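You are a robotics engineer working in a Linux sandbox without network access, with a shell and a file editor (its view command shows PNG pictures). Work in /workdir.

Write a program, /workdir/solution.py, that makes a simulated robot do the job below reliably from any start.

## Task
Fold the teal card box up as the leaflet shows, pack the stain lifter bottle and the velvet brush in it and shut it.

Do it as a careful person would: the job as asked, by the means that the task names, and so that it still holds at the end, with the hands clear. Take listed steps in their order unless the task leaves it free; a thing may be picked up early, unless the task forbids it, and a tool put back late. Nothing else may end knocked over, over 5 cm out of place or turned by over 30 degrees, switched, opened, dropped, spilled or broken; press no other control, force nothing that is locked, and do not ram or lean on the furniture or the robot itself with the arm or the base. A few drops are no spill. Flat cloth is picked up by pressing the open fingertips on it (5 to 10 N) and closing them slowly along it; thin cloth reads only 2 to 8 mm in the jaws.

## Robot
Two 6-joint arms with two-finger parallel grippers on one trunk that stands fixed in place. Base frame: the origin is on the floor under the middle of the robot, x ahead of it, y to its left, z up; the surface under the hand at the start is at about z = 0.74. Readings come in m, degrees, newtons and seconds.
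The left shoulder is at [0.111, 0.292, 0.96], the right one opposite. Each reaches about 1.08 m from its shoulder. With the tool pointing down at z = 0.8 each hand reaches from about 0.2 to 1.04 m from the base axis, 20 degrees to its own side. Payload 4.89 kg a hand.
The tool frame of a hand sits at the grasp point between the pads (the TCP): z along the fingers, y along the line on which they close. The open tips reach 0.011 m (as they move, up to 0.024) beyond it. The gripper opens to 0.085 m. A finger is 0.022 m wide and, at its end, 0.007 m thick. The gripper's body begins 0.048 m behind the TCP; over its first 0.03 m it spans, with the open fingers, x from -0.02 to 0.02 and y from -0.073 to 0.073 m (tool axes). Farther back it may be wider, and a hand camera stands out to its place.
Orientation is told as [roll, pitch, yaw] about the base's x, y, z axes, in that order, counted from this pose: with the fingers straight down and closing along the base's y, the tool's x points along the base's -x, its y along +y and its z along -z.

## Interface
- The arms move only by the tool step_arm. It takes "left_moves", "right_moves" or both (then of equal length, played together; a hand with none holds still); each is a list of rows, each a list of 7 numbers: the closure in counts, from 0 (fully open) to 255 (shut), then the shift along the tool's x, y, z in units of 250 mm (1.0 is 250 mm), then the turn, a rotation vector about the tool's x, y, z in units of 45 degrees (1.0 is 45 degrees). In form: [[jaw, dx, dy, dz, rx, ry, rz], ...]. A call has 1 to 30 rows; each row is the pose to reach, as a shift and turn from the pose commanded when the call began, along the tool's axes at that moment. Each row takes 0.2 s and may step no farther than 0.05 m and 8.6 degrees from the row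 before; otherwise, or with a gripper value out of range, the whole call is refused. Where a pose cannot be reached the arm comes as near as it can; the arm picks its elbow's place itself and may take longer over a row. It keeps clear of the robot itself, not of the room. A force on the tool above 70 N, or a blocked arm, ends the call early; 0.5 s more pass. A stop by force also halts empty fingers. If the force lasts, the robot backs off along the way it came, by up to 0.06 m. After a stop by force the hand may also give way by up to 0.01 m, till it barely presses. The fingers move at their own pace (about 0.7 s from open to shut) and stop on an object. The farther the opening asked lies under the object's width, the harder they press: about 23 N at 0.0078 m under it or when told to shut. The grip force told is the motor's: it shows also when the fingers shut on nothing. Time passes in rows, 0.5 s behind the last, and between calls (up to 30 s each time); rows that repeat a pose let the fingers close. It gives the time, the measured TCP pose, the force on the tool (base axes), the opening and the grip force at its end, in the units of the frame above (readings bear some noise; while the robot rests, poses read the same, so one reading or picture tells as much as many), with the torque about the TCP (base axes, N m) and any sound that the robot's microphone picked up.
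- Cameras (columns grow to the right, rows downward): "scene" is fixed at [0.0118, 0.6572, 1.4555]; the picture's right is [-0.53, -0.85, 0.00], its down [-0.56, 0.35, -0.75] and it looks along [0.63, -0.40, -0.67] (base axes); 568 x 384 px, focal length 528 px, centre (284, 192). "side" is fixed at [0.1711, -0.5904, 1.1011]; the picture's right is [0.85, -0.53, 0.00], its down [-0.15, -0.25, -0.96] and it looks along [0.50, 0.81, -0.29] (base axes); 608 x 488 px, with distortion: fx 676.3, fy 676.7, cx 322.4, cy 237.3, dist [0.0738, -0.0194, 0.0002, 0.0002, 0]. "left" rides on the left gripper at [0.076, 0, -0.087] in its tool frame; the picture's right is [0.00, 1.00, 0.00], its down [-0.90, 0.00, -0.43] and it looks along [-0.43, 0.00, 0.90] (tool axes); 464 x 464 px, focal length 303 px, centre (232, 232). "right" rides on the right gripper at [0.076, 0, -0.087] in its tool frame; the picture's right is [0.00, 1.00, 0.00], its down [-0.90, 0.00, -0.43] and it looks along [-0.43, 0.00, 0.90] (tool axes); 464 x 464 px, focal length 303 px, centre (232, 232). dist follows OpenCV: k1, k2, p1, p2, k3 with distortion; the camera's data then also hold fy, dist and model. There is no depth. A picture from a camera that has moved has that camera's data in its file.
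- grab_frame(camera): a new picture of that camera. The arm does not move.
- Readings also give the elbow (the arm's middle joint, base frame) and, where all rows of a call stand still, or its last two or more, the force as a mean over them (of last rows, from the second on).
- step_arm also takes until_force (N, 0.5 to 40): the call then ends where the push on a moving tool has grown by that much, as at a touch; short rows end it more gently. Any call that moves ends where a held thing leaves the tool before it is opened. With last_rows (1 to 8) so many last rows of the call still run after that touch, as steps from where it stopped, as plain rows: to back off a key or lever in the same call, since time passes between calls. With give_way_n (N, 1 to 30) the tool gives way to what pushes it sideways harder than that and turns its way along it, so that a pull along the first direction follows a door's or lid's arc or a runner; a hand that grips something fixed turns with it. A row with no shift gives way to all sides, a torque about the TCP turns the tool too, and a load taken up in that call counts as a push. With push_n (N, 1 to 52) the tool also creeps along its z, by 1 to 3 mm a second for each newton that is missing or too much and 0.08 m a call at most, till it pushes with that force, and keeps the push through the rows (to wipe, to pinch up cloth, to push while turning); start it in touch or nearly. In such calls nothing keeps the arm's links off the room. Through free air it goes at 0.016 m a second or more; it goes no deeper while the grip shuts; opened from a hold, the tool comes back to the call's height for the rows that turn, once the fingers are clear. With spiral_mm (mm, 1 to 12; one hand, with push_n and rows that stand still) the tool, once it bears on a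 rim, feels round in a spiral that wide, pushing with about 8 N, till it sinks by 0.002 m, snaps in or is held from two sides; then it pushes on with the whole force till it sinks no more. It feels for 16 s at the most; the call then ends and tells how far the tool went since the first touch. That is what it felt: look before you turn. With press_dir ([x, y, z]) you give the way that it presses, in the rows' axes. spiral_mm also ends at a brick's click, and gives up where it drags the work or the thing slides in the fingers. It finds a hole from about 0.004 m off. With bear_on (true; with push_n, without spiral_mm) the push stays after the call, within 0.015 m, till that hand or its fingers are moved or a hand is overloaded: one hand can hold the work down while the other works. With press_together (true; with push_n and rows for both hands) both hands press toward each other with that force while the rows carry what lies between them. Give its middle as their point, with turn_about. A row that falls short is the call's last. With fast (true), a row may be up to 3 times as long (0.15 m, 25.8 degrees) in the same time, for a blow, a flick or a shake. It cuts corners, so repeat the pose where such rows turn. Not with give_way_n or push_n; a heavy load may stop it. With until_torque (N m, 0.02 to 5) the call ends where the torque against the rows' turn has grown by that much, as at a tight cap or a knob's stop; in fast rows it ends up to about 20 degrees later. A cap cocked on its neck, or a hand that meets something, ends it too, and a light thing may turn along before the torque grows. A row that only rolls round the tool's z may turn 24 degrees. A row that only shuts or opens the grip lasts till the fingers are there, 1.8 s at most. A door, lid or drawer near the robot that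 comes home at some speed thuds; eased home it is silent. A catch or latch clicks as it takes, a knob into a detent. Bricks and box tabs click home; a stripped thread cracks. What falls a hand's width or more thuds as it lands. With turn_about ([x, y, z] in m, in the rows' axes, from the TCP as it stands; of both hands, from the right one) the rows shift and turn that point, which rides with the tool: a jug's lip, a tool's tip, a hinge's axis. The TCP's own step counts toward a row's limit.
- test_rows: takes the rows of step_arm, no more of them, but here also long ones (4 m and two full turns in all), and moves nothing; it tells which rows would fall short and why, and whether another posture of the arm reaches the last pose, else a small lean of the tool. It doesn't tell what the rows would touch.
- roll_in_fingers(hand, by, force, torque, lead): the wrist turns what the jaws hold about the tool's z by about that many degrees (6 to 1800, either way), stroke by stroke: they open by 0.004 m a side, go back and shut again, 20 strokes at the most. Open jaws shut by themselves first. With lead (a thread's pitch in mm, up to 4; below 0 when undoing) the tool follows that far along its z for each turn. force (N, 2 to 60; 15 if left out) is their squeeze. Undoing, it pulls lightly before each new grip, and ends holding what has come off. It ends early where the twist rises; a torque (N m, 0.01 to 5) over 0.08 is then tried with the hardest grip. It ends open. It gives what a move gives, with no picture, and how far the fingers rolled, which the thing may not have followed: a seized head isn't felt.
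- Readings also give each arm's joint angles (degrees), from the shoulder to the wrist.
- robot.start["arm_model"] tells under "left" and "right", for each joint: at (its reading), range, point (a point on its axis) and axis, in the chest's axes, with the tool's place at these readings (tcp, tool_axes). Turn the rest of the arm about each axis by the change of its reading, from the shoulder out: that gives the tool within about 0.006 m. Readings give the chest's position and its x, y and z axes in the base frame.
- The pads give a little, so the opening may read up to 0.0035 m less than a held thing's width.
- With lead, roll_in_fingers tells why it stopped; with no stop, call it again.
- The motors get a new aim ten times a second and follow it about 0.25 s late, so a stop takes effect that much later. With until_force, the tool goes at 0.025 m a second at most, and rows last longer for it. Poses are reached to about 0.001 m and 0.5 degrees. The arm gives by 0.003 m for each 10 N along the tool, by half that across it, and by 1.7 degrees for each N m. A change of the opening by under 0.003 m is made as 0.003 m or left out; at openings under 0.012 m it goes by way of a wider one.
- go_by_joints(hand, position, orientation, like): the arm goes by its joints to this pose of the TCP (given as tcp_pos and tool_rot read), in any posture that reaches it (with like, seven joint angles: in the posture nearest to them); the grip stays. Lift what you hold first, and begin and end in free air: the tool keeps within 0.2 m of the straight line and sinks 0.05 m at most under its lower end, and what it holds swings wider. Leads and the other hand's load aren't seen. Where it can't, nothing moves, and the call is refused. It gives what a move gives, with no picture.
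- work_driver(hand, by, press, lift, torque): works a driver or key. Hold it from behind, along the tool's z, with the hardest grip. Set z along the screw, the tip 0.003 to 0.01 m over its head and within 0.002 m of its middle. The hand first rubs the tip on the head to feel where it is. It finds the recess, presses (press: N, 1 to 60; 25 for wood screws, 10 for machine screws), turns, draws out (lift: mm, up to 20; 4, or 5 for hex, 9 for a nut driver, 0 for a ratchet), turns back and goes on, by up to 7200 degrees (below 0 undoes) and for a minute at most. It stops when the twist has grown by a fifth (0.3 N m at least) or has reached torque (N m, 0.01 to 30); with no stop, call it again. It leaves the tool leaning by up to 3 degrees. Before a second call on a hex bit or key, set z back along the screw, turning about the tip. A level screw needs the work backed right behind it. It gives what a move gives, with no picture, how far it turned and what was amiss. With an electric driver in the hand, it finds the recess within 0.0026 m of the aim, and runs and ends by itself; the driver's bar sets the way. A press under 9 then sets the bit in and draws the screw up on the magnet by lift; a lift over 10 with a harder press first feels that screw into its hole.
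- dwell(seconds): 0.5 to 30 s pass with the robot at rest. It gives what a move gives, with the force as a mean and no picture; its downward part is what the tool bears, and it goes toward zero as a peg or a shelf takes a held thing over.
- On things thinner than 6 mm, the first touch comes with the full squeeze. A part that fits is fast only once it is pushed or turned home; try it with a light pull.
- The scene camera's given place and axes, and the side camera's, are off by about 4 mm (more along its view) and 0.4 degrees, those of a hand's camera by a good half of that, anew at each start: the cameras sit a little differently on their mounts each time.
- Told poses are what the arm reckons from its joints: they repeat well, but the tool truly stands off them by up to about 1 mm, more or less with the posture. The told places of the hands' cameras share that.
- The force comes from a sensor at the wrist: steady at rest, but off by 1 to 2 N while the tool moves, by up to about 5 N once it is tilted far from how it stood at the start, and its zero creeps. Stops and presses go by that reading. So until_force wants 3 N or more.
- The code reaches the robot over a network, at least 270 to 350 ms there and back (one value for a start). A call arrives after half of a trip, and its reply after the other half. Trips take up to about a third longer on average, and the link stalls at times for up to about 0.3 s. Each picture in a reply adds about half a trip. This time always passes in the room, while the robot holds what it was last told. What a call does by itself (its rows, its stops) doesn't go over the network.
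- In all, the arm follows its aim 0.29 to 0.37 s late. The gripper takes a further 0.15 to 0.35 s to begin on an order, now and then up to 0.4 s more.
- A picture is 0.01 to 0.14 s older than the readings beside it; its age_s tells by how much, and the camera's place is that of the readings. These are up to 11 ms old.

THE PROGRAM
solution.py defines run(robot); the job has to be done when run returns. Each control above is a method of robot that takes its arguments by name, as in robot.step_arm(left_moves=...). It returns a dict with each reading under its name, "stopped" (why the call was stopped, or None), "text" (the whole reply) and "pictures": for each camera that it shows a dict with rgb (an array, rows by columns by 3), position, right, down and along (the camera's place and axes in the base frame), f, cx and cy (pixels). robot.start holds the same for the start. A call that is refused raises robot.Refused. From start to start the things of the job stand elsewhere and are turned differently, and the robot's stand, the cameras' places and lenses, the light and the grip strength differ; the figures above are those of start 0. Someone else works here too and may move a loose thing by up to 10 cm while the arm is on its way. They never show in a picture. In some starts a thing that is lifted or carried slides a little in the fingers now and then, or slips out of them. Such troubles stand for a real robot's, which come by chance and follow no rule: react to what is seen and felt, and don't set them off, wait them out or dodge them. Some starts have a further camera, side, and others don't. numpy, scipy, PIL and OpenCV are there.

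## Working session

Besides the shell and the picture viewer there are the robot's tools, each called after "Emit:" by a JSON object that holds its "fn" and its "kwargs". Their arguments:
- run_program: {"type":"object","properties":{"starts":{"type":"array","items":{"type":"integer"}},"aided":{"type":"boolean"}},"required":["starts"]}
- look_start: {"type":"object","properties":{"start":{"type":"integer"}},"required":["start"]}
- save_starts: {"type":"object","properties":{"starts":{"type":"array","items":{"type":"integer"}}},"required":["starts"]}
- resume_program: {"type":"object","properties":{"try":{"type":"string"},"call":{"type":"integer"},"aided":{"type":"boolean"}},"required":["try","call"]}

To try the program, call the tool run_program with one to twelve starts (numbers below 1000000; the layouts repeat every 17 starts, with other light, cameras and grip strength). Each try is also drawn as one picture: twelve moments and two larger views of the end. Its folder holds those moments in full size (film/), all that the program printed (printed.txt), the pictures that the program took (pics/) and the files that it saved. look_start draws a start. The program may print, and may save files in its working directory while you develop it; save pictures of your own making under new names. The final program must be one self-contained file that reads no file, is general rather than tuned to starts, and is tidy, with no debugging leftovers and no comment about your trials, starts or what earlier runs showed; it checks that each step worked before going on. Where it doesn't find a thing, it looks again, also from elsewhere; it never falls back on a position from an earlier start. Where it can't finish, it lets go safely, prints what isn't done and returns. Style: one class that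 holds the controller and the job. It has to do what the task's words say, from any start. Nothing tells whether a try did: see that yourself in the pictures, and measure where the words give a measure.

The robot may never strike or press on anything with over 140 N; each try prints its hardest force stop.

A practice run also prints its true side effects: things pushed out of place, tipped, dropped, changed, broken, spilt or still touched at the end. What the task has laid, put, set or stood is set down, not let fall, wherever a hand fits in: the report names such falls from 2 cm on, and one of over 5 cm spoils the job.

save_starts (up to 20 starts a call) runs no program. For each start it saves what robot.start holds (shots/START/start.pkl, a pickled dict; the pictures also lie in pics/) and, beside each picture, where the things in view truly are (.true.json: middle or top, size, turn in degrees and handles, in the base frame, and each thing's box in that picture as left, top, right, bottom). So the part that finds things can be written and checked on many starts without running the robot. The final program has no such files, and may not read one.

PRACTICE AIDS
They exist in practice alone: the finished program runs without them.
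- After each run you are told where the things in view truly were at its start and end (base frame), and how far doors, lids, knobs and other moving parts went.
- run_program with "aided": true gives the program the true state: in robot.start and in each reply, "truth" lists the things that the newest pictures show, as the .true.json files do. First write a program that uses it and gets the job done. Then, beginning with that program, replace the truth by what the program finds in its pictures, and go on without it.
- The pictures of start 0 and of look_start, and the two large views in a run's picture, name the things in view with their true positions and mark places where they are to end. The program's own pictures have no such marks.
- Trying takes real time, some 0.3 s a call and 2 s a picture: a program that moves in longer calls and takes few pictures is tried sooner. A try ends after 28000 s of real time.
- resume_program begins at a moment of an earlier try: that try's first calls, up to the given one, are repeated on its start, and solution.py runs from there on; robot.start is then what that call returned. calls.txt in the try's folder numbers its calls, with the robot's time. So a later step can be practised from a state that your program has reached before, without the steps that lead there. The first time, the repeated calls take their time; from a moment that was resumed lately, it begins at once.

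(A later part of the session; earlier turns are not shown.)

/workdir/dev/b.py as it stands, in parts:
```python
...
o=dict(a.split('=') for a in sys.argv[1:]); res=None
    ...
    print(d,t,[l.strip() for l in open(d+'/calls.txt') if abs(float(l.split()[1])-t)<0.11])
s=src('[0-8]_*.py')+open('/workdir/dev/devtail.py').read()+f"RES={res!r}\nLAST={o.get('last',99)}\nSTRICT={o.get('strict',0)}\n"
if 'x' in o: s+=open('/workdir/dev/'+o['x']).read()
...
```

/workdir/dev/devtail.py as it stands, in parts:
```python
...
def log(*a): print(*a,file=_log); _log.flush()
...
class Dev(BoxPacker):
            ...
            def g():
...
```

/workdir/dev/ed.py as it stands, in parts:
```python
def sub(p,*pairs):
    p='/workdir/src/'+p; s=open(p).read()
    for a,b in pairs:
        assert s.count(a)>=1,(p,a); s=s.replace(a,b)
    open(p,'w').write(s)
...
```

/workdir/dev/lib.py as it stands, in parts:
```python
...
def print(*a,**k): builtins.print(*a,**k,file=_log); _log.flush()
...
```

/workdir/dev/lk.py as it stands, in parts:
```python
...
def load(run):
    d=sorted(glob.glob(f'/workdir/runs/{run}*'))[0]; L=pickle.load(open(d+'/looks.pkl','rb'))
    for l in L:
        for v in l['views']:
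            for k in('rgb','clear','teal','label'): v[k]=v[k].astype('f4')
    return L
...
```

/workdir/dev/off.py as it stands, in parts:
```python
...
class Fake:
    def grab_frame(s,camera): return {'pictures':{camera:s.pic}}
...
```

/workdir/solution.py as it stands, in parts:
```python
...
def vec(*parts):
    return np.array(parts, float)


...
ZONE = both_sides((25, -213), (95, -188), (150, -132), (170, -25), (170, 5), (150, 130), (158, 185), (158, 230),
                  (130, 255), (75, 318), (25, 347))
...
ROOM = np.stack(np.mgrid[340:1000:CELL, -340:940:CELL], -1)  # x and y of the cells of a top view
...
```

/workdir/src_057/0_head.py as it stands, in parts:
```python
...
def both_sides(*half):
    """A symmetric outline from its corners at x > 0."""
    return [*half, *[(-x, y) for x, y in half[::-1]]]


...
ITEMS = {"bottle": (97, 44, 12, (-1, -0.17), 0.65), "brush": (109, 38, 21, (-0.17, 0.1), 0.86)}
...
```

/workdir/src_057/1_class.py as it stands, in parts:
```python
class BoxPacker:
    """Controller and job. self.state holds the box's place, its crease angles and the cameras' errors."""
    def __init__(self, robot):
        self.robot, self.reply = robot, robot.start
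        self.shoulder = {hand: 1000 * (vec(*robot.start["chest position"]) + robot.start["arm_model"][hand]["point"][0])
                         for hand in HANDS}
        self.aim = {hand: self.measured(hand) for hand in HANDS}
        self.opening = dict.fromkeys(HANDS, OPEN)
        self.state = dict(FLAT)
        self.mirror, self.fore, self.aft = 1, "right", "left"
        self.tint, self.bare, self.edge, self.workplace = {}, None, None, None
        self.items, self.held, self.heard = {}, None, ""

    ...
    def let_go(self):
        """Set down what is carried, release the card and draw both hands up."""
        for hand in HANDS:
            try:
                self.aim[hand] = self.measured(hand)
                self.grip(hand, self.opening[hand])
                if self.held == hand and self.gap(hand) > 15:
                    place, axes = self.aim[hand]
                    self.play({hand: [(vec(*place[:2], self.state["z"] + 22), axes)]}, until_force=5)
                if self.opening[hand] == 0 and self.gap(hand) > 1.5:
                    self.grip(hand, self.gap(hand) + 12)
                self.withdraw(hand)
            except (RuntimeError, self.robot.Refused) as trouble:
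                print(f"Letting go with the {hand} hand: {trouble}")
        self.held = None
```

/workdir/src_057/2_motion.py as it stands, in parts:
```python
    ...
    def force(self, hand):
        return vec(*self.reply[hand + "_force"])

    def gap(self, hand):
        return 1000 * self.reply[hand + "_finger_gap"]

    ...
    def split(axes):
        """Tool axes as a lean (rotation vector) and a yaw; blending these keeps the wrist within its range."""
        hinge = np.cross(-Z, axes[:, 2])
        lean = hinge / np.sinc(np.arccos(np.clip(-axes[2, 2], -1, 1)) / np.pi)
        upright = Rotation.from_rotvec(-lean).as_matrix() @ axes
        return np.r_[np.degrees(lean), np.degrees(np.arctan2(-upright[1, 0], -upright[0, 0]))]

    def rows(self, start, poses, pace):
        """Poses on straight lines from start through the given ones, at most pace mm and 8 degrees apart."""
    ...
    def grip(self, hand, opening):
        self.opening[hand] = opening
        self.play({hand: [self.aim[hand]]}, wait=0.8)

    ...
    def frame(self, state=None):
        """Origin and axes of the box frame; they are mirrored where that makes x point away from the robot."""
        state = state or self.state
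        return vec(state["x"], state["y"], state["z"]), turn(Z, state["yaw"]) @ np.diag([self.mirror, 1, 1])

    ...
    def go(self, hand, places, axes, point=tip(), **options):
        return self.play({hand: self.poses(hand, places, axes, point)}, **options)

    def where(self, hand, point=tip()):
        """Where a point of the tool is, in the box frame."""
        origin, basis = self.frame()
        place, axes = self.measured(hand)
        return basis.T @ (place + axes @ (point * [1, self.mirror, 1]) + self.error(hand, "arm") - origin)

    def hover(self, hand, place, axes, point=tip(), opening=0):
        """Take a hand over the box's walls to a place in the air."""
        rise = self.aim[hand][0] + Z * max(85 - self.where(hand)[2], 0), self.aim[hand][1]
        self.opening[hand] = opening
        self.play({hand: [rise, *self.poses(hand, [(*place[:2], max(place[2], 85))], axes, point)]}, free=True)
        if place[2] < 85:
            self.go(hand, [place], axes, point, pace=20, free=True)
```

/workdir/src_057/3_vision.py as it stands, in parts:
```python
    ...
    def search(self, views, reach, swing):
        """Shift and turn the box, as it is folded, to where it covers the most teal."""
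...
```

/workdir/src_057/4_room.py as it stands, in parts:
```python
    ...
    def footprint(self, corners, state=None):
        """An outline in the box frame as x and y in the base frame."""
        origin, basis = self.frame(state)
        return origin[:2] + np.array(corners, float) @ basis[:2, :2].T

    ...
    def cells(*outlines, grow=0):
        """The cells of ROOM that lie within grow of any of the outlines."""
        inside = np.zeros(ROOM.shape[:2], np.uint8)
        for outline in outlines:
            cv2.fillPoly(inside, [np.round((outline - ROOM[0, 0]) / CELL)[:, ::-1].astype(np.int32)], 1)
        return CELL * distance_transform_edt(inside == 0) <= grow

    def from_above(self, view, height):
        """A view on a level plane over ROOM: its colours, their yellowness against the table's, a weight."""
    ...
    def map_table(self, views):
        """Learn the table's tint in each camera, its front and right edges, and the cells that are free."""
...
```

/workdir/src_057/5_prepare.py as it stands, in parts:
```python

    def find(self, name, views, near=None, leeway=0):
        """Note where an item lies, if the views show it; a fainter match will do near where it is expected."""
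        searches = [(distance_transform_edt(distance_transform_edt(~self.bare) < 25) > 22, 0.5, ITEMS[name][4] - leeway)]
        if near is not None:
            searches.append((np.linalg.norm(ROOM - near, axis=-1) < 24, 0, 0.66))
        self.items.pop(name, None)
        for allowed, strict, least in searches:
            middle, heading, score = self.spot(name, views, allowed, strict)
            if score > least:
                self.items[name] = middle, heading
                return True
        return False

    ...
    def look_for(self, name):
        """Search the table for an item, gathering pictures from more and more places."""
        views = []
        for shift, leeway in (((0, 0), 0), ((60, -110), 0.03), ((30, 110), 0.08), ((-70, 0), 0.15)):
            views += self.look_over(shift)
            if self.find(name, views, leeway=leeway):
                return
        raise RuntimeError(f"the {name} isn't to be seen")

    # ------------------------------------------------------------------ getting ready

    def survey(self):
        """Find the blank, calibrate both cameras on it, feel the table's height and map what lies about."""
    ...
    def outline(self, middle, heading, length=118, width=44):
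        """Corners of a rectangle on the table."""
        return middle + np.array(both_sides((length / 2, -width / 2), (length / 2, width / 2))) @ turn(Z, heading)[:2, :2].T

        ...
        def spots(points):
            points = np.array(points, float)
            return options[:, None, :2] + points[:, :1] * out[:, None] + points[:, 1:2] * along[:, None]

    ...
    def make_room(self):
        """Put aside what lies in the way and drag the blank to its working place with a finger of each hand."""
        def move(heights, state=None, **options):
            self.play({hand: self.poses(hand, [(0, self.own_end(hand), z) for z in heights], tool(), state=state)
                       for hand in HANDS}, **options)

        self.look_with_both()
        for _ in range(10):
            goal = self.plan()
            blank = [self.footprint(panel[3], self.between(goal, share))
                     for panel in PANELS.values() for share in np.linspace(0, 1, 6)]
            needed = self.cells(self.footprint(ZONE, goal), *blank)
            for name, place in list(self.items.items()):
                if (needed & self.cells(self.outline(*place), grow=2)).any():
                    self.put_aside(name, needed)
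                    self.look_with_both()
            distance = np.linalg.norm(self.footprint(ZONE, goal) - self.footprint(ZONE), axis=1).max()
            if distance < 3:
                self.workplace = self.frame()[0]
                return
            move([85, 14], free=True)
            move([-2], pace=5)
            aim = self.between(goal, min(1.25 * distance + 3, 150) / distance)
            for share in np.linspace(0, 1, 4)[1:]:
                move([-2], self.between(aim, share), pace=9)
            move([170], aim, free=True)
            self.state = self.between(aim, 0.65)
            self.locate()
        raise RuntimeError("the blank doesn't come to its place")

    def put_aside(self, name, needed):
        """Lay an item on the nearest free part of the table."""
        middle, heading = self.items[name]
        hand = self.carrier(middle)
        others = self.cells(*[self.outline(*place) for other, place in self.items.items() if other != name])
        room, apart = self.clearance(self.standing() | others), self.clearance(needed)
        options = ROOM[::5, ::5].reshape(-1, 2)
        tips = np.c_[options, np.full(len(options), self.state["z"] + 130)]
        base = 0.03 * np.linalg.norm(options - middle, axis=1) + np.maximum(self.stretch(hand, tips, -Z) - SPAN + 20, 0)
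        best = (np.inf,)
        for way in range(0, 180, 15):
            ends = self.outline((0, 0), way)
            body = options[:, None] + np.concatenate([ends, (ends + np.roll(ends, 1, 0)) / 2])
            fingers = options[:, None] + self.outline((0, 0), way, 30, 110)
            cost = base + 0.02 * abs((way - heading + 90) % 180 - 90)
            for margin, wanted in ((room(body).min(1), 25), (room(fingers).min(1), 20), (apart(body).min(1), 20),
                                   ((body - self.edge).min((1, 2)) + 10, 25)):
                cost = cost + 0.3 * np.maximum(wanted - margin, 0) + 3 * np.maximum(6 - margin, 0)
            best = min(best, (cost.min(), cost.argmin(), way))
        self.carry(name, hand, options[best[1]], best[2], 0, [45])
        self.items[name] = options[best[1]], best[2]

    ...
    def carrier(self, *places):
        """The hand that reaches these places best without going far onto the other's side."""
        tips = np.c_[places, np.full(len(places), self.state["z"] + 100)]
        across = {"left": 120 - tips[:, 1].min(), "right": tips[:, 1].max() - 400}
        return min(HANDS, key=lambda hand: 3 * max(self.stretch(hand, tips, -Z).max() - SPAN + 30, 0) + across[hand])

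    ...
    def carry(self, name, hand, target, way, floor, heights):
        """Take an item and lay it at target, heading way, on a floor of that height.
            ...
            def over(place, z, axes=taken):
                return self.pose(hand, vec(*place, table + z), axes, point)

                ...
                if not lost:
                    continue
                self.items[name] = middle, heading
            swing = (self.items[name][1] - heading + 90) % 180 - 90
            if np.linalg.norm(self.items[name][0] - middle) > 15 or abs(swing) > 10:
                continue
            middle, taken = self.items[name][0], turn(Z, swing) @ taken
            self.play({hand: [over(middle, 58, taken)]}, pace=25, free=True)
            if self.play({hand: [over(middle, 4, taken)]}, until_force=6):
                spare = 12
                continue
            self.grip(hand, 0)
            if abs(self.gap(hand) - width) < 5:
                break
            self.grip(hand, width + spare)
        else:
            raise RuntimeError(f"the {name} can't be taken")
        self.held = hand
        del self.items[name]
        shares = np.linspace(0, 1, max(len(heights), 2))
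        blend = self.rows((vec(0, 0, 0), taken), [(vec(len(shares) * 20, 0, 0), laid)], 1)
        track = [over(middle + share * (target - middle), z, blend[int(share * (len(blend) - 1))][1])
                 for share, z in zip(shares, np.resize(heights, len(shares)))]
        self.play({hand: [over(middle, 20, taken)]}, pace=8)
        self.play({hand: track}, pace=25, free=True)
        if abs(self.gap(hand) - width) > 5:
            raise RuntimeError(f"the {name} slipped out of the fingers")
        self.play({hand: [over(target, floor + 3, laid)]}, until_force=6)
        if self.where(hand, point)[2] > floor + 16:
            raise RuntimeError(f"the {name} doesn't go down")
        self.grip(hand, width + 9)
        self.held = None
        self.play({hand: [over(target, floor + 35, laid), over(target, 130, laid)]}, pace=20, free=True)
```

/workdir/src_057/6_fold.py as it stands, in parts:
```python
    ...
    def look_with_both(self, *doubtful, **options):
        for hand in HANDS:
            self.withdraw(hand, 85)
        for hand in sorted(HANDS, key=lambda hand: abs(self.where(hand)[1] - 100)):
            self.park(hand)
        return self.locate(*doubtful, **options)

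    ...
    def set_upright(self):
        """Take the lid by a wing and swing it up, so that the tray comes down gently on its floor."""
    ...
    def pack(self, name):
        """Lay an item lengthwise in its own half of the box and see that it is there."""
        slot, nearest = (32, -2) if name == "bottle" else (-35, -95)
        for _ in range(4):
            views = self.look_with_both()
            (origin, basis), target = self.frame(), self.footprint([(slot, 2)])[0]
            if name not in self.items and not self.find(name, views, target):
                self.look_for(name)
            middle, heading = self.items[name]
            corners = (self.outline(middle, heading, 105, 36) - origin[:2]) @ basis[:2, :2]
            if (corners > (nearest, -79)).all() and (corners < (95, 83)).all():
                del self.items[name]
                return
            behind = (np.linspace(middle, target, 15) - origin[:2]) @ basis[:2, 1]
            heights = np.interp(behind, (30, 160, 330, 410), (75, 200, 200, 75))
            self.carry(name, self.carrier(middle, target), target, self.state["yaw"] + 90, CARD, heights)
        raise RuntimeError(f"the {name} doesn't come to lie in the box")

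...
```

```bash
cd /workdir && for d in runs/05[2-7]*; do if grep -q "left the tool" $d/log.txt 2>/dev/null; then echo $d; grep -B3 -A3 "left the tool" $d/log.txt | cut -c1-150; fi; done; grep -l -i "someone\|was moved" runs/*/*.txt | head; ls runs/057_start9225
```

```text
runs/052_start0
   615.6 B [ 78.8 416.9   2.4] f[0.1 0.1 0.2] g72   
   618.3 B [ 78.7 417.    2.4] f[-0.3  0.3  2.7] g44   
   619.8 B [ 78.8 417.   17.9] f[ 0.4  0.1 -0.9] g44  bottle@[695. 560. 766.] y1.0 t0  
   622.0 B [ 78.3 416.3 164.4] f[-0.2  0.2 -0.2]  bottle@[696. 552. 750.] y3.0 t0 thud stopped in row 7 (left hand): the held thing left the tool; the
!! stopped in row 7 (left hand): the held thing left the tool; the commanded pose is now the measured one
   624.1 B [ 78.2 416.2 164.7] f[ 0.   0.  -0.1]   
   626.2 F [-150.1 -392.6  274.2] f[0.6 0.7 0.6]   
== 10 pack the bottle 626.2
runs/053_start19
   743.3 F [ -24.1 -400.5    2.2] f[-0.5  0.8  0.4] g72   
   746.1 F [ -23.8 -400.5    2.4] f[-0.5  0.5  0.4] g44   
   747.6 F [ -23.7 -400.5   18.2] f[-0.5  0.8 -1.1] g44  bottle@[652. 706. 766.] y-44.0 t0  
   752.3 F [   6.3 -188.    72.7] f[-0.8  0.1  0.4]  bottle@[672. 528. 750.] y17.0 t0  stopped in row 18 (left hand): the held thing left the tool; th
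!! stopped in row 18 (left hand): the held thing left the tool; the commanded pose is now the measured one
   754.3 F [   6.2 -188.2   72.6] f[-0.7  0.2  0.2]   
   755.8 F [   6.1 -188.   109.7] f[-0.6  0.3 -0.4]   
   757.8 B [-186.4  557.5  274.8] f[ 0.4 -0.3  0.7]   
runs/057_start9225
   714.0 F [ 148.5 -184.3    1.9] f[-0.5  0.8  0.2] g38   
   715.4 F [ 148.4 -184.3   18.3] f[-0.   1.2 -0.6] g38   brush@[737. -35. 767.] y37.0 t0  
   719.8 F [-34.1   2.4  72.7] f[-0.3  0.7 -0.5] g38   brush@[592. 182. 807.] y79.0 t1  
   722.0 F [-34.8   2.2  37.9] f[-0.2  0.4  0.2] g24   brush@[590. 182. 754.] y83.0 t0  stopped in row 2 (right hand): the held thing left the tool; t
!! the brush doesn't go down
   724.0 B [-242.8  469.3  276. ] f[-0.8 -0.1 -0.1]   
   725.9 F [-34.8   2.2  37.9] f[-0.4  0.3  0.5]   
calls.txt
film
film.png
log.txt
looks.pkl
marks.pkl
pics
printed.txt
solution.py
spots.pkl
survey.pkl
```

```bash
cd /workdir && python3 - <<'EOF'
import sys; sys.path.insert(0,'/workdir/dev')
from ed import *
sub('1_class.py',('self.items, self.held, self.heard = {}, None, ""','self.items, self.unsettled, self.held, self.heard = {}, set(), None, ""'))
sub('5_prepare.py',("""        self.held = hand
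        del self.items[name]
""","""        self.held = hand
        self.unsettled.add(name)
        del self.items[name]
"""),("""        if abs(self.gap(hand) - width) > 5:
            raise RuntimeError(f"the {name} slipped out of the fingers")
        self.play({hand: [over(target, floor + 3, laid)]}, until_force=6)
""","""        if abs(self.gap(hand) - width) < 5:
            self.play({hand: [over(target, floor + 3, laid)]}, until_force=6)
        if abs(self.gap(hand) - width) > 5:
            raise RuntimeError(f"the {name} slipped out of the fingers")
"""),("""        self.held = None
        self.play({hand: [over(target, floor + 35""","""        self.held = None
        self.unsettled.discard(name)
        self.play({hand: [over(target, floor + 35"""))
sub('6_fold.py',("""            if (corners > (nearest, -79)).all() and (corners < (95, 83)).all():
                del self.items[name]
                return
""","""            if (corners > (nearest, -79)).all() and (corners < (95, 83)).all() and name not in self.unsettled:
                del self.items[name]
                return
            self.unsettled.discard(name)
"""),('"""Lay an item lengthwise in its own half of the box and see that it is there."""','"""Lay an item lengthwise in its own half of the box and see that it is there; one that fell in is laid anew."""'))
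EOF
cat > dev/e25.py <<'EOF'
class E(Dev):
    """inject drops: DROPS list of (name, box y at which to let go, optional)"""
    dropat=None
    def play(s,tracks,*a,**k):
        if s.dropat is not None and s.held and k.get('pace')==25 and k.get('free'):
            h=s.held; rows=s.rows(s.aim[h],tracks[h],25); o,b=s.frame()
            ys=[(b.T@(p-o))[1] for p,_ in rows]; i=int(np.argmin(abs(np.array(ys)-s.dropat))); s.dropat=None
            super().play({h:rows[:i+1]},pace=26); s.opening[h]=ITEMS[s.nm][1]+10; super().play({h:[s.aim[h]]},wait=1.6)
            s.opening[h]=0; super().play({h:[s.aim[h]]},wait=0.8); s.show('dropped')
            raise RuntimeError('injected')
        return super().play(tracks,*a,**k)
    def show(s,w):
        r=s.robot.grab_frame(camera='scene'); s.k=getattr(s,'k',0)+1
        cv2.imwrite(f'd{s.k}.png',r['pictures']['scene']['rgb'][...,::-1]); o,b=s.frame()
        for t in r['truth']:
            if t['name'].endswith(s.nm): log('**',s.k,w,b.T@(1000*np.array(t['centre'])-o),'yaw',round((t['yaw']-s.state['yaw'])%360),'tilt',t['tilt'])
    def run(s):
        s.nm=NAME; home=s.items[NAME]
        for y in DROPS:
            s.dropat=y; log('#### drop at',y)
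            for _ in range(4):
                try: s.pack(NAME); break
                except RuntimeError as e: log('!!',e); s.let_go()
            else: s.show('FAILED'); return
            s.show('packed')
            if y==DROPS[-1]: return
            v=s.look_with_both(); t=s.footprint([(32 if NAME=='bottle' else -35,2)])[0]; s.find(NAME,v,t); o,b=s.frame()
            behind=(np.linspace(t,home[0],15)-o[:2])@b[:2,1]
            s.carry(NAME,s.carrier(t,home[0]),home[0],home[1],0,np.interp(behind,(30,160,330,410),(75,200,200,75))); s.items[NAME]=home
CLASS=E
EOF
(cat dev/e25.py; echo 'NAME="bottle"; DROPS=[20,330,260,200,140,90]') > dev/x3.py; dev/b.py from=057_start9010:10 x=x3.py
```

```text
/workdir/runs/057_start9010 600.1 ['248 600.1 s step_arm']
```

Emit:
{"fn": "resume_program", "kwargs": {"try": "057_start9010", "call": 248, "aided": true}}

```text
start 9010: the program ran to its end; ended at 1607 s after 456 calls; force stops 0; side effects: none; picture: runs/058_start9010/film.png
truly, at the start (base frame, m): teal card box middle [0.65, 0.086, 0.741], turned 17.0 degrees; stain lifter bottle middle [0.695, 0.559, 0.75], turned 1.0 degrees; teal card box inside top [0.65, 0.088, 0.743], turned 17.0 degrees; velvet brush middle [0.54, -0.133, 0.751], turned -81.0 degrees; teal card box lid flap middle [0.564, 0.368, 0.741], turned to 0.0 degrees (shut 90.0, open 0.0); teal card box left front ear middle [0.571, -0.048, 0.741], turned to -0.0 degrees (shut 90.0, open 0.0); teal card box right lid wing middle [0.691, 0.312, 0.741], turned to 0.0 degrees (shut 90.0, open 0.0); teal card box lid middle [0.591, 0.278, 0.741], turned to 0.0 degrees (shut 90.0, open 0.0); teal card box inner wall middle [0.696, -0.065, 0.741], turned to 0.0 degrees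 (shut 90.0, open 0.0); teal card box wall top middle [0.689, -0.039, 0.741], turned to -0.0 degrees (shut 90.0, open 0.0); teal card box left side middle [0.54, 0.052, 0.741], turned to 0.0 degrees (shut 90.0, open 0.0); teal card box front wall middle [0.681, -0.013, 0.741], turned to -0.0 degrees (shut 90.0, open 0.0); teal card box left lid wing middle [0.49, 0.25, 0.741], turned to 0.0 degrees (shut 90.0, open 0.0); teal card box right back ear middle [0.731, 0.218, 0.741], turned to 0.0 degrees (shut 90.0, open 0.0); teal card box back wall middle [0.62, 0.185, 0.741], turned to -0.0 degrees (shut 90.0, open 0.0); teal card box left back ear middle [0.51, 0.15, 0.741], turned to 0.0 degrees (shut 90.0, open 0.0)
truly, at the end (base frame, m): teal card box middle [0.609, 0.147, 0.741], turned -9.0 degrees; stain lifter bottle middle [0.631, 0.226, 0.765], turned -143.0 degrees; teal card box inside top [0.609, 0.148, 0.743], turned -9.0 degrees; velvet brush middle [0.54, -0.133, 0.751], turned -81.0 degrees; teal card box wall top middle [0.598, 0.072, 0.789], turned to 91.1 degrees (shut 90.0, open 0.0); teal card box left front ear middle [0.536, 0.081, 0.766], turned to 89.6 degrees (shut 90.0, open 0.0); teal card box front wall middle [0.597, 0.068, 0.766], turned to 89.4 degrees (shut 90.0, open 0.0); teal card box inner wall middle [0.598, 0.075, 0.766], turned to 88.1 degrees (shut 90.0, open 0.0); teal card box left side middle [0.518, 0.161, 0.766], turned to 89.3 degrees (shut 90.0, open 0.0); scrap tray middle [0.535, 0.715, 0.755], turned -90.0 degrees; teal card box right front ear middle [0.659, 0.062, 0.765], turned to 89.6 degrees (shut 90.0, open 0.0); teal card box left back ear middle [0.556, 0.231, 0.766], turned to 90.5 degrees (shut 90.0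, open 0.0); teal card box left lid wing middle [0.554, 0.362, 0.76], turned to 89.5 degrees (shut 90.0, open 0.0); teal card box lid flap middle [0.652, 0.428, 0.759], turned to 62.4 degrees (shut 90.0, open 0.0); teal card box right side middle [0.699, 0.133, 0.766], turned to 91.5 degrees (shut 90.0, open 0.0); edge foam block middle [0.655, 0.857, 0.832], turned -90.0 degrees
truly, parts that move: teal card box lid flap turns from 90 (shut) to 0 (open) degrees: 0 at the start, -0.1 to 117.2 on the way, 62.4 at the end; teal card box left front ear turns from 90 (shut) to 0 (open) degrees: -0 at the start, -31.3 to 158.4 on the way, 89.6 at the end; teal card box right lid wing turns from 90 (shut) to 0 (open) degrees: 0 at the start, 0 to 161.3 on the way, 93.5 at the end; teal card box lid turns from 90 (shut) to 0 (open) degrees: 0 at the start, -1.4 to 2 on the way, -0.8 at the end; teal card box inner wall turns from 90 (shut) to 0 (open) degrees: 0 at the start, 0 to 102.6 on the way, 88.1 at the end; teal card box wall top turns from 90 (shut) to 0 (open) degrees: -0 at the start, -0.2 to 95.4 on the way, 91.1 at the end; teal card box left side turns from 90 (shut) to 0 (open) degrees: 0 at the start, 0 to 147.6 on the way, 89.3 at the end; teal card box front wall turns from 90 (shut) to 0 (open) degrees: -0 at the start, -0.2 to 91.8 on the way, 89.4 at the end
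solution.py:544: RuntimeWarning: Mean of empty slice.
  ahead, behind = (tint[np.linalg.norm(ROOM - middle - side * 58 * along, axis=-1) < 9].mean() for side in (1, -1))
  ret = ret.dtype.type(ret / rcount)
```

```bash
cd /workdir && cat $(dev/L)/log.txt | cut -c1-150 | grep -v "^  " | tail -60
```

```text
spot bottle [651.7 151.9] 85.8 0.99 [-0.3  4.9] -0.2
** 7 packed [33.   0.9 12.7] yaw 270 tilt 180
L16 err [-0.3  2.3  0.1] [[121, 125], [214, 214]] wt=101(91)  0.2s
spot bottle [651.6 151.6] 85.9 0.99 [-0.4  4.6] -0.1
spot bottle [651.2 151.7] 85.1 0.99 [-0.8  4.7] -0.9
#### drop at 140
L17 err [-0.1  2.1  0.1] [[123, 127], [181, 181]] wt=101(91)  0.2s
spot bottle [691.5 559.1] 0.7 0.99 [1.5 0.1] -0.3
** 8 dropped [ 33.4 134.3  12.7] yaw 238 tilt 180
!! injected
L18 err [-0.7  1.4 -0.1] [[125, 127], [156, 172]] wt=101(91) Rr 0.6s
spot bottle [666.4 275.9] 67.2 0.42 [ 5.4 -4.1] 13.2
spot bottle [ 334.6 -335.4] 0.0 0.0 [-326.4 -615.4] -54.0
spot bottle [662.2 283.2] 54.0 0.96 [1.2 3.2] 0.0
spot bottle [662. 283.] 54.5 0.99 [1. 3.] 0.5
!! the bottle doesn't go down
L19 err [-0.3  2.9 -0.1] [[53, 54], [129, 129]] wt=101(91)  0.4s
spot bottle [626.3 151.8] 85.1 0.99 [-0.7  3.8] -0.9
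spot bottle [626.3 153.5] 85.1 0.99 [-0.7  5.5] -0.9
L20 err [-0.1  2.5  0.1] [[126, 130], [225, 225]] wt=102(91)  0.2s
spot bottle [653.  129.4] 85.0 0.99 [-0.   4.4] -0.0
** 9 packed [31.9 -3.  12.7] yaw 269 tilt 180
L21 err [-0.3  2.6  0. ] [[125, 129], [200, 200]] wt=102(91)  0.2s
spot bottle [652.7 129.6] 85.1 1.0 [-0.3  4.6] 0.1
spot bottle [652.  129.9] 84.3 0.99 [-1.   4.9] -0.7
#### drop at 90
L22 err [-0.4  2.4 -0. ] [[127, 130], [223, 223]] wt=103(91)  0.2s
spot bottle [692.8 559.8] 0.8 0.98 [2.8 0.8] -0.2
** 10 dropped [ 0.8 90.9 26.7] yaw 213 tilt 130
!! injected
L23 err [-0.5  1.7  0. ] [[121, 123], [162, 178]] wt=102(91) Rr 0.6s
spot bottle [823.6 252. ] 66.6 0.35 [194.6  31. ] 37.6
spot bottle [ 334.6 -335.4] 0.0 0.0 [-294.4 -556.4] -29.0
spot bottle [629.7 228.1] 23.9 0.7 [0.7 7.1] -5.1
spot bottle [636.8 224.7] 35.8 0.78 [7.8 3.7] 6.8
spot bottle [635.2 225.9] 36.4 0.74 [6.2 4.9] 7.4
spot bottle [644.1 233. ] 54.7 0.33 [13.1  7. ] 17.7
spot bottle [637.6 227.8] 33.3 0.44 [6.6 1.8] -3.7
spot bottle [633.7 233.6] 23.1 0.47 [2.7 7.6] -13.9
spot bottle [636.5 217.6] 32.4 0.59 [ 5.5 -8.4] -4.6
spot bottle [634.  230.9] 18.8 0.45 [3.  4.9] -18.2
spot bottle [634.7 232.1] 18.2 0.45 [3.7 6.1] -18.8
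!! the bottle isn't to be seen
L24 err [-0.6 -5.3 -0. ] [[102, 127], [116, 180]] fw=83(89) wt=101(91) fl=53(62) fs=98(92) R 0.2s
spot bottle [629.8 229. ] 28.5 0.39 [-1.2  3. ] -8.5
spot bottle [ 334.6 -335.4] 0.0 0.0 [-296.4 -561.4] -37.0
spot bottle [634.1 234. ] 22.9 0.48 [3.1 8. ] -14.1
spot bottle [636.3 217.6] 32.3 0.6 [ 5.3 -8.4] -4.7
spot bottle [633.7 231. ] 19.2 0.47 [2.7 5. ] -17.8
spot bottle [634.8 232.2] 18.5 0.47 [3.8 6.2] -18.5
!! the bottle isn't to be seen
L25 err [-0.4  0.4 -0.1] [[118, 118], [214, 216]] wt=103(91) R 0.2s
spot bottle [823.8 248.9] 67.7 0.38 [192.8  22.9] 30.7
spot bottle [637.2 157.4] 121.1 0.0 [  6.2 -68.6] 84.1
spot bottle [634.9 234.8] 22.2 0.46 [3.9 8.8] -14.8
spot bottle [636.3 217.5] 32.5 0.59 [ 5.3 -8.5] -4.5
spot bottle [633.9 231.1] 18.8 0.47 [2.9 5.1] -18.2
spot bottle [634.6 232. ] 18.3 0.47 [3.6 6. ] -18.7
!! the bottle isn't to be seen
** 11 FAILED [ 9.8 81.2 24.7] yaw 226 tilt 90
```

```bash
cd /workdir && cat $(dev/L)/log.txt | cut -c1-150 | grep -E "^(\*\*|!!|####)|Rr" | head -24; cd $(dev/L); python3 -c "
import cv2,numpy as np
ims=[cv2.imread(f'd{k}.png')[90:330,120:460] for k in (1,3,5,8,10,11)]
cv2.imwrite('/workdir/dev/a.png',np.vstack([np.hstack(ims[:3]),np.hstack(ims[3:])]))"
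```

```text
#### drop at 20
** 1 dropped [24.3 21.  12.7] yaw 100 tilt 0
!! injected
** 2 packed [31.7 -0.9 12.7] yaw 270 tilt 0
#### drop at 330
** 3 dropped [ 42.3 323.8   9.7] yaw 209 tilt 0
!! injected
!! stopped in row 4 (left hand): the held thing left the tool; the commanded pose is now the measured one
** 4 packed [31.5  1.4 12.7] yaw 270 tilt 0
#### drop at 260
** 5 dropped [-47.7 323.    9.7] yaw 130 tilt 180
!! injected
** 6 packed [32.2  2.  12.7] yaw 271 tilt 180
#### drop at 200
!! stopped in row 5 (left hand): the held thing left the tool; the commanded pose is now the measured one
** 7 packed [33.   0.9 12.7] yaw 270 tilt 180
#### drop at 140
** 8 dropped [ 33.4 134.3  12.7] yaw 238 tilt 180
!! injected
L18 err [-0.7  1.4 -0.1] [[125, 127], [156, 172]] wt=101(91) Rr 0.6s
!! the bottle doesn't go down
** 9 packed [31.9 -3.  12.7] yaw 269 tilt 180
#### drop at 90
** 10 dropped [ 0.8 90.9 26.7] yaw 213 tilt 130
```

View /workdir/dev/a.png

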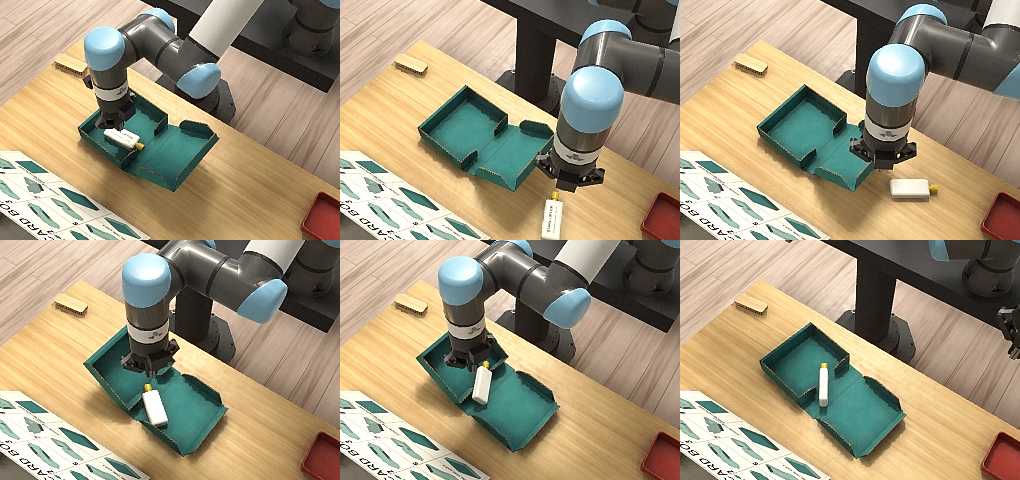

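```bash
cd /workdir && python3 - <<'EOF'
import sys; sys.path.insert(0,'/workdir/dev')
from ed import *
sub('6_fold.py',("""            self.unsettled.discard(name)
            behind""","""            self.unsettled.discard(name)
            if self.state["rocked"]:
                self.put_aside(name, self.cells(self.footprint(both_sides((115, -95), (115, 300)))), 200)
                self.set_upright()
                continue
            behind"""))
sub('5_prepare.py',("def put_aside(self, name, needed):","def put_aside(self, name, needed, height=45):"),("best[2], 0, [45])","best[2], 0, [height])"))
EOF
(cat dev/e25.py; echo 'NAME="brush"; DROPS=[330,270,230,180,130,100]') > dev/x3.py; dev/b.py from=057_start9544:11 x=x3.py
```

```text
/workdir/runs/057_start9544 692.0 ['288 692.0 s step_arm']
```

Emit:
{"fn": "resume_program", "kwargs": {"try": "057_start9544", "call": 288, "aided": true}}

```text
start 9544: the program ran to its end; ended at 1022 s after 168 calls; force stops 0; side effects: care brush was dropped, not set down; velvet brush was let fall 19 cm into its place; picture: runs/059_start9544/film.png
truly, at the start (base frame, m): teal card box middle [0.617, 0.401, 0.741], turned -170.0 degrees; stain lifter bottle middle [0.717, 0.719, 0.75], turned -94.0 degrees; teal card box inside top [0.617, 0.399, 0.743], turned -170.0 degrees; velvet brush middle [0.732, -0.019, 0.751], turned -27.0 degrees; teal card box right front ear middle [0.485, 0.484, 0.741], turned to -0.0 degrees (shut 90.0, open 0.0); teal card box right side middle [0.503, 0.381, 0.741], turned to 0.0 degrees (shut 90.0, open 0.0); teal card box inner wall middle [0.59, 0.556, 0.741], turned to 0.0 degrees (shut 90.0, open 0.0); teal card box wall top middle [0.595, 0.529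, 0.741], turned to -0.0 degrees (shut 90.0, open 0.0); teal card box front wall middle [0.599, 0.502, 0.741], turned to -0.0 degrees (shut 90.0, open 0.0); teal card box right lid wing middle [0.548, 0.181, 0.741], turned to 0.0 degrees (shut 90.0, open 0.0); teal card box right back ear middle [0.521, 0.28, 0.741], turned to 0.0 degrees (shut 90.0, open 0.0); scrap tray middle [0.535, 0.815, 0.755], turned -90.0 degrees; teal card box lid flap middle [0.668, 0.11, 0.741], turned to 0.0 degrees (shut 90.0, open 0.0); teal card box lid middle [0.652, 0.202, 0.741], turned to 0.0 degrees (shut 90.0, open 0.0); teal card box left front ear middle [0.713, 0.524, 0.741], turned to -0.0 degrees (shut 90.0, open 0.0); teal card box back wall middle [0.635, 0.299, 0.741], turned to -0.0 degrees (shut 90.0, open 0.0)
truly, at the end (base frame, m): teal card box middle [0.616, 0.346, 0.741], turned 179.0 degrees; stain lifter bottle middle [0.648, 0.341, 0.753], turned -91.0 degrees; teal card box inside top [0.616, 0.344, 0.743], turned 179.0 degrees; velvet brush middle [0.693, 0.107, 0.758], turned -21.0 degrees; teal card box lid flap middle [0.612, 0.112, 0.876], turned to 65.7 degrees (shut 90.0, open 0.0); teal card box right lid wing middle [0.526, 0.178, 0.831], turned to 89.7 degrees (shut 90.0, open 0.0); teal card box lid middle [0.613, 0.168, 0.814], turned to -1.9 degrees (shut 90.0, open 0.0); teal card box right front ear middle [0.554, 0.423, 0.766], turned to 89.6 degrees (shut 90.0, open 0.0); teal card box wall top middle [0.617, 0.422, 0.789], turned to 91.2 degrees (shut 90.0, open 0.0); teal card box left lid wing middle [0.699, 0.175, 0.831], turned to 92.6 degrees (shut 90.0, open 0.0); teal card box front wall middle [0.617, 0.425, 0.766], turned to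 89.4 degrees (shut 90.0, open 0.0); teal card box inner wall middle [0.617, 0.418, 0.766], turned to 87.9 degrees (shut 90.0, open 0.0); teal card box right side middle [0.524, 0.347, 0.766], turned to 89.3 degrees (shut 90.0, open 0.0); teal card box left front ear middle [0.68, 0.421, 0.766], turned to 89.6 degrees (shut 90.0, open 0.0); teal card box right back ear middle [0.55, 0.271, 0.766], turned to 90.3 degrees (shut 90.0, open 0.0); scrap tray middle [0.535, 0.815, 0.755], turned -90.0 degrees
truly, parts that move: teal card box right front ear turns from 90 (shut) to 0 (open) degrees: -0 at the start, -36 to 158.2 on the way, 89.6 at the end; teal card box right side turns from 90 (shut) to 0 (open) degrees: 0 at the start, 0 to 148.7 on the way, 89.3 at the end; teal card box inner wall turns from 90 (shut) to 0 (open) degrees: 0 at the start, 0 to 103.7 on the way, 87.9 at the end; teal card box wall top turns from 90 (shut) to 0 (open) degrees: -0 at the start, -0.2 to 97 on the way, 91.2 at the end; teal card box front wall turns from 90 (shut) to 0 (open) degrees: -0 at the start, -0.1 to 91.4 on the way, 89.4 at the end; teal card box right lid wing turns from 90 (shut) to 0 (open) degrees: 0 at the start, 0 to 162.7 on the way, 89.7 at the end; teal card box right back ear turns from 90 (shut) to 0 (open) degrees: 0 at the start, -35.9 to 161.7 on the way, 90.3 at the end; teal card box lid flap turns from 90 (shut) to 0 (open) degrees: 0 at the start, -0.1 to 121.7 on the way, 65.7 at the end
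```

```bash
cd /workdir && cat $(dev/L)/log.txt | cut -c1-120 | grep -v "^  \|^L" | tail -50
```

```text
#### drop at 330
spot brush [729.6 -16.8] 153.1 0.95 [-2.4  2.2] 0.1
** 1 dropped [111.4 335.1  11.8] yaw 169 tilt 0
!! injected
spot brush [718.7   9.2] 167.5 0.99 [-2.3  1.2] -0.5
spot brush [719.9   7.9] 167.9 0.99 [-1.1 -0.1] -0.1
spot brush [579.5 345.3] 89.0 1.0 [-1.5 -0.7] -0.0
** 2 packed [-34.5  -0.1  14.8] yaw 270 tilt 0
spot brush [579.1 345.5] 88.8 1.0 [-1.9 -0.5] -0.2
spot brush [578.8 349. ] 89.3 1.0 [-2.2  3. ] 0.3
#### drop at 270
spot brush [724.5 -14.4] 152.4 0.95 [-1.5  1.6] 0.4
** 3 dropped [ 81.8 237.3  18.8] yaw 160 tilt 69
!! injected
spot brush [600.  459.8] -1.2 0.66 [-93.  352.8] 19.8
spot brush [558.  337.8] 0.2 0.01 [-135.   230.8] 21.2
spot brush [739.6 305.4] 100.0 0.46 [ 46.6 198.4] -59.0
spot brush [478.3 263. ] 36.7 0.49 [-214.7  156. ] 57.7
spot brush [481.2 246.1] 154.2 0.49 [-211.8  139.1] -4.8
spot brush [480.5 245.8] 155.6 0.48 [-212.5  138.8] -3.4
!! the brush isn't to be seen
spot brush [698.9 459.2] -0.2 0.67 [  5.9 352.2] 20.8
spot brush [558.  338.7] -1.1 0.0 [-135.   231.7] 19.9
spot brush [477.6 341.2] 144.8 0.46 [-215.4  234.2] -14.2
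spot brush [484.5 247.7] 156.0 0.5 [-208.5  140.7] -3.0
spot brush [475.1 341.8] 145.2 0.48 [-217.9  234.8] -13.8
spot brush [480.7 248.1] 158.5 0.49 [-212.3  141.1] -0.5
!! the brush isn't to be seen
spot brush [600. 460.] -1.5 0.67 [-93. 353.] 19.5
spot brush [558.  339.3] -1.0 0.01 [-135.   232.3] 20.0
spot brush [479.  266.5] 36.3 0.44 [-214.   159.5] 57.3
spot brush [478.3 263.5] 37.2 0.47 [-214.7  156.5] 58.2
spot brush [480.4 246.3] 158.0 0.48 [-212.6  139.3] -1.0
spot brush [477.1 282.1] 37.7 0.46 [-215.9  175.1] 58.7
!! the brush isn't to be seen
** 4 FAILED [ 81.8 237.2  18.8] yaw 160 tilt 69
```

```bash
cd /workdir && python3 - <<'EOF'
import glob,re,numpy as np
for d in sorted(glob.glob('runs/05[2347]*')):
    last={}; out=[]
    for l in open(d+'/log.txt'):
        for n,p in re.findall(r'(brush|bottle)@\[([^\]]*)\]',l):
            p=np.array([float(x) for x in p.split()])
            if n in last and not re.search(r' g(3[5-9]|4[0-6])\b',l) and np.linalg.norm(p-last[n])>8: out.append((l.split()[0],n,last[n],p))
            last[n]=p
    if out: print(d,out)
EOF
cat runs/057_start9010/log.txt | cut -c1-130 | sed -n '/== 10/,/== 11/p'
```

```text
runs/052_start0 [('622.0', 'bottle', array([695., 560., 766.]), array([696., 552., 750.]))]
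runs/053_start19 [('752.3', 'bottle', array([652., 706., 766.]), array([672., 528., 750.]))]
runs/054_start4083 [('209.2', 'bottle', array([780., 526., 750.]), array([786., 604., 750.]))]
runs/054_start8172 [('74.7', 'brush', array([732., -18., 751.]), array([646.,  19., 751.]))]
runs/057_start9225 [('722.0', 'brush', array([592., 182., 807.]), array([590., 182., 754.]))]
== 10 pack the bottle 600.1 before: [(755, 592.0), (527, 569.8)]
   602.8 F [ -0.8   2.5 204.5] f[-0.7  0.4  0.1]   
   604.1 B [  0.5 227.1 205.2] f[-1.8 -0.2  0. ]   
L40 err [-0.4  2.8 -0.1] [[127, 131], [183, 184]]   0.2s
   608.5 F [-120.6 -410.8  276.7] f[-0.4  1.1  0.2]   
   612.3 B [ 47.  411.9 128.7] f[-1.5  0.7  0.2] g72   
spot bottle [695.4 559.7] 0.6 0.98 [0.4 0.7] -0.4
   615.3 B [ 48.6 413.1  56.1] f[-1.5  0.2  0. ] g72   
   618.4 B [ 48.1 412.3   2.7] f[-1.6  0.1  0.4] g72   
   621.0 B [ 48.  412.5   2. ] f[-1.5  0.2 -0.1] g44   
   622.4 B [ 48.  412.4  18.2] f[-1.3  0.1 -1. ] g44  bottle@[695. 560. 767.] y1.0 t0  
   631.0 B [30.8  2.1 72.4] f[-1.8  0.3 -0.9] g44  bottle@[650. 153. 821.] y86.0 t0  
   634.7 B [31.4  2.3  5.2] f[-1.9  0.3  2.4] g44  bottle@[651. 153. 754.] y86.0 t0  
   637.1 B [31.4  2.3  4.3] f[-1.1  0.3  0.8] g53   
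   639.4 B [ 31.3   1.9 128.1] f[-1.6 -0.  -0.5] g53   
   646.0 B [  0.6 227.6 205. ] f[-1.6 -0.5 -0.4]   
   649.4 F [ -0.5   3.1 205.7] f[-0.6  0.5  0.3]   
L41 err [-0.2  2.8 -0.1] [[124, 128], [170, 170]]   0.2s
spot bottle [650.7 155.4] 85.7 0.99 [-0.3  2.4] -0.3
== 11 pack the brush 649.4 before: [(734, 646.0), (590, 608.5)]
```

```bash
cd /workdir && python3 - <<'EOF'
import pickle,cv2,numpy as np
rows=[]
for run,idx in (('059_start9544',-1),('058_start9010',-1)):
    S=pickle.load(open(f'runs/{run}/spots.pkl','rb'))[idx]; c=1000*np.array(S['true'][0]['centre']); ims=[]
    for v in S['views']:
        l=(c-v['place'])@v['axes'].T; p=(v['centre']+v['f']*l[:2]/l[2]).astype(int)
        if (p>30).all() and (p<434).all(): ims.append(cv2.resize(cv2.getRectSubPix(v['rgb'],(130,130),tuple(map(float,p))),(200,200),interpolation=cv2.INTER_CUBIC)[...,::-1])
    ims=(ims[::2]+ims[1::2]+ims*3)[:5]; rows.append(np.hstack(ims))
cv2.imwrite('dev/a.png',np.vstack(rows))
EOF
```

```text
(no output)
```

View /workdir/dev/a.png

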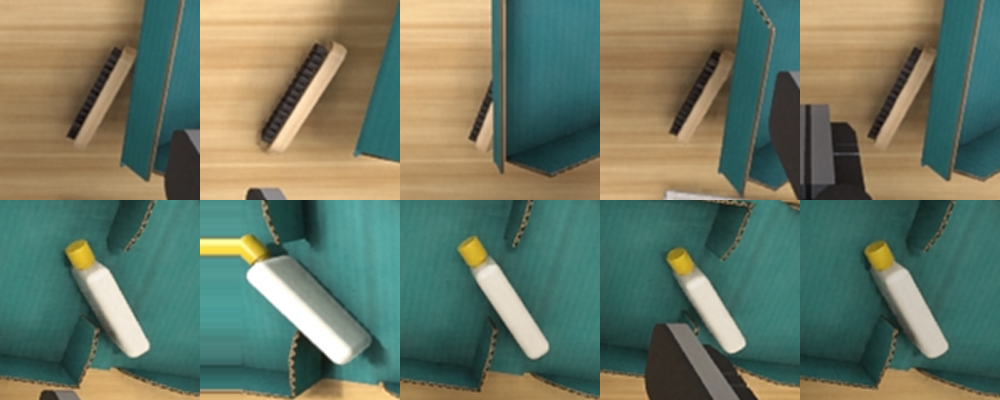

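```bash
cd /workdir && python3 - <<'EOF'
import sys; sys.path.insert(0,'/workdir/dev')
from ed import *
sub('4_room.py',("""            ahead, behind = (tint[np.linalg.norm(ROOM - middle - side * 58 * along, axis=-1) < 9].mean() for side in (1, -1))
""","""            ahead, behind = (np.average(tint, weights=1e-9 + (np.linalg.norm(ROOM - middle - end * along, axis=-1) < 9))
                             for end in (58, -58))
"""))
open('/workdir/src/4_room.py','a').write('''
    def streak(self, name, views, allowed):
        """Middle and heading of a tumbled item: the bottle shows as a white streak, the brush's bristles as a dark one."""
        votes = 0
        for view in views:
            colours, yellow, weight = self.from_above(view, 25)
            red, green, _ = cv2.split(colours)
            alike = (yellow < ITEMS[name][3][1]) & (red > 110) if name == "bottle" else (red < 85)
            votes = votes + weight * np.where(alike & (green < 1.15 * red), 2, -1)
        parts, count = label(binary_opening((votes > 0) & allowed))
        for number in sorted(range(1, count + 1), key=lambda number: -(parts == number).sum()):
            middle, (length, width), heading = cv2.minAreaRect(np.float32(ROOM[parts == number]))
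            if 60 < max(length, width) < 140 and min(length, width) < 60:
                return vec(*middle), heading + 90 * (width > length)
        return None
''')
sub('5_prepare.py',("""        searches = [(distance_transform_edt(distance_transform_edt(~self.bare) < 25) > 22, 0.5, ITEMS[name][4] - leeway)]
""","""        searches = [(self.table_top(), 0.5, ITEMS[name][4] - leeway)]
"""),("""    def find(self, name""","""    def table_top(self):
        \"\"\"The cells where an item may lie: the bare table with its small holes filled, less a rim.\"\"\"
        return distance_transform_edt(distance_transform_edt(~self.bare) < 25) > 22

    def find(self, name"""),
("""            if self.find(name, views, leeway=leeway):
                return
        raise RuntimeError(f"the {name} isn't to be seen")
""","""            if self.find(name, views, leeway=leeway):
                return
        place = self.streak(name, views, self.table_top())
        if place is None:
            raise RuntimeError(f"the {name} isn't to be seen")
        self.items[name] = place
"""),
("""            needed = self.cells(self.footprint(ZONE, goal), *blank)
            for name, place in list(self.items.items()):
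                if (needed & self.cells(self.outline(*place), grow=2)).any():
                    self.put_aside(name, needed)
                    self.look_with_both()
""","""            self.clear(self.cells(self.footprint(ZONE, goal), *blank))
"""),
("""    def put_aside(self""","""    def clear(self, needed):
        \"\"\"Put aside the items that lie on the cells needed.\"\"\"
        for name, place in list(self.items.items()):
            if (needed & self.cells(self.outline(*place), grow=2)).any():
                self.put_aside(name, needed)
                self.look_with_both()

    def put_aside(self"""),
("""            if self.play({hand: [over(middle, 4, taken)]}, until_force=6):
                spare = 12
                continue
            self.grip(hand, 0)
            if abs(self.gap(hand) - width) < 5:
                break
""","""            if self.play({hand: [over(middle, 4, taken)]}, until_force=6) and spare > 12:
                spare = 12
                continue
            self.grip(hand, 0)
            if 14 < self.gap(hand) < width + 5:
                break
            spare = 28
"""),
("""        if abs(self.gap(hand) - width) < 5:
            self.play({hand: [over(target, floor + 3, laid)]}, until_force=6)
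        if abs(self.gap(hand) - width) > 5:
            raise RuntimeError(f"the {name} slipped out of the fingers")
        if self.where(hand, point)[2] > floor + 16:
            raise RuntimeError(f"the {name} doesn't go down")
        self.grip(hand, width + 9)
""","""        if self.gap(hand) > 14:
            self.play({hand: [over(target, floor + 3, laid)]}, until_force=6)
        if self.where(hand, point)[2] > floor + 16:
            raise RuntimeError(f"the {name} slipped out of the fingers or doesn't go down")
        self.grip(hand, width + 9)
"""))
sub('6_fold.py',("""        self.look_with_both()
        if np.linalg.norm(self.frame()[0] - self.workplace)""","""        if self.troubled:
            for name in ITEMS:
                self.look_for(name)
            self.look_with_both()
            self.clear(self.cells(self.footprint(ZONE)))
            self.troubled = False
        self.look_with_both()
        if np.linalg.norm(self.frame()[0] - self.workplace)"""))
sub('1_class.py',('self.items, self.unsettled, self.held, self.heard = {}, set(), None, ""','self.items, self.unsettled, self.held = {}, set(), None\n        self.heard, self.troubled = "", False'),
("        self.held = None\n","        self.held, self.troubled = None, True\n"))
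sub('2_motion.py',("""            self.go(hand, [place], axes, point, pace=20, free=True)
""","""            self.go(hand, [place], axes, point, pace=20, free=True)
            if np.linalg.norm(self.force(hand)) > 15:
                raise RuntimeError("something lies under the fingers")
"""))
EOF
dev/b.py final; cat > dev/t12.py <<'EOF'
import sys,pickle,numpy as np,cv2; sys.path.insert(0,'/workdir')
import solution as S
for run in sys.argv[1:]:
    b=S.BoxPacker.__new__(S.BoxPacker); V,st,m,_=pickle.load(open(f'/workdir/runs/057_start{run[9:]}/survey.pkl','rb'))
    b.state=st;b.mirror=m;b.map_table([{**v,'rgb':v['rgb'].astype('f4')} for v in V])
    for s in pickle.load(open(f'/workdir/runs/{run}/spots.pkl','rb')):
        if len(s['views'])<12: continue
        b.state=s['state']; V=[{**v,'rgb':v['rgb'].astype('f4'),'clear':v['clear'].astype('f4')} for v in s['views']]
        t=s['true'][0]; print(s['name'],len(V),b.streak(s['name'],V,b.table_top()),t['centre'],t['yaw'],t['tilt'])
EOF
python3 dev/t12.py 058_start9010 059_start9544
```

```text
bottle 12 (array([643.93634033, 238.45623779]), 34.508522033691406) [0.631, 0.226, 0.765] -143.0 90
bottle 16 (array([644.14172363, 238.11621094]), 31.21840476989746) [0.631, 0.226, 0.765] -143.0 90
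bottle 12 (array([642.56005859, 238.92001343]), 36.869895935058594) [0.631, 0.226, 0.765] -143.0 90
bottle 16 (array([643.12945557, 239.08236694]), 32.47119140625) [0.631, 0.226, 0.765] -143.0 90
bottle 12 (array([643.62347412, 239.15649414]), 36.46923828125) [0.631, 0.226, 0.765] -143.0 90
bottle 16 (array([643.8704834 , 238.50772095]), 30.256433486938477) [0.631, 0.226, 0.765] -143.0 90
brush 12 (array([688.64569092,  99.04589844]), 159.62356567382812) [0.693, 0.107, 0.758] -21.0 69
brush 16 (array([685.78271484,  99.42724609]), 159.22774505615234) [0.693, 0.107, 0.758] -21.0 69
brush 12 (array([663., 926.]), 180.0) [0.693, 0.107, 0.758] -21.0 69
brush 16 (array([649., 902.]), 0.0) [0.693, 0.107, 0.758] -21.0 69
brush 12 (array([688.65966797,  99.13370514]), 158.5522689819336) [0.693, 0.107, 0.758] -21.0 69
brush 16 (array([685.93096924,  99.82762146]), 158.19859313964844) [0.693, 0.107, 0.758] -21.0 69
```

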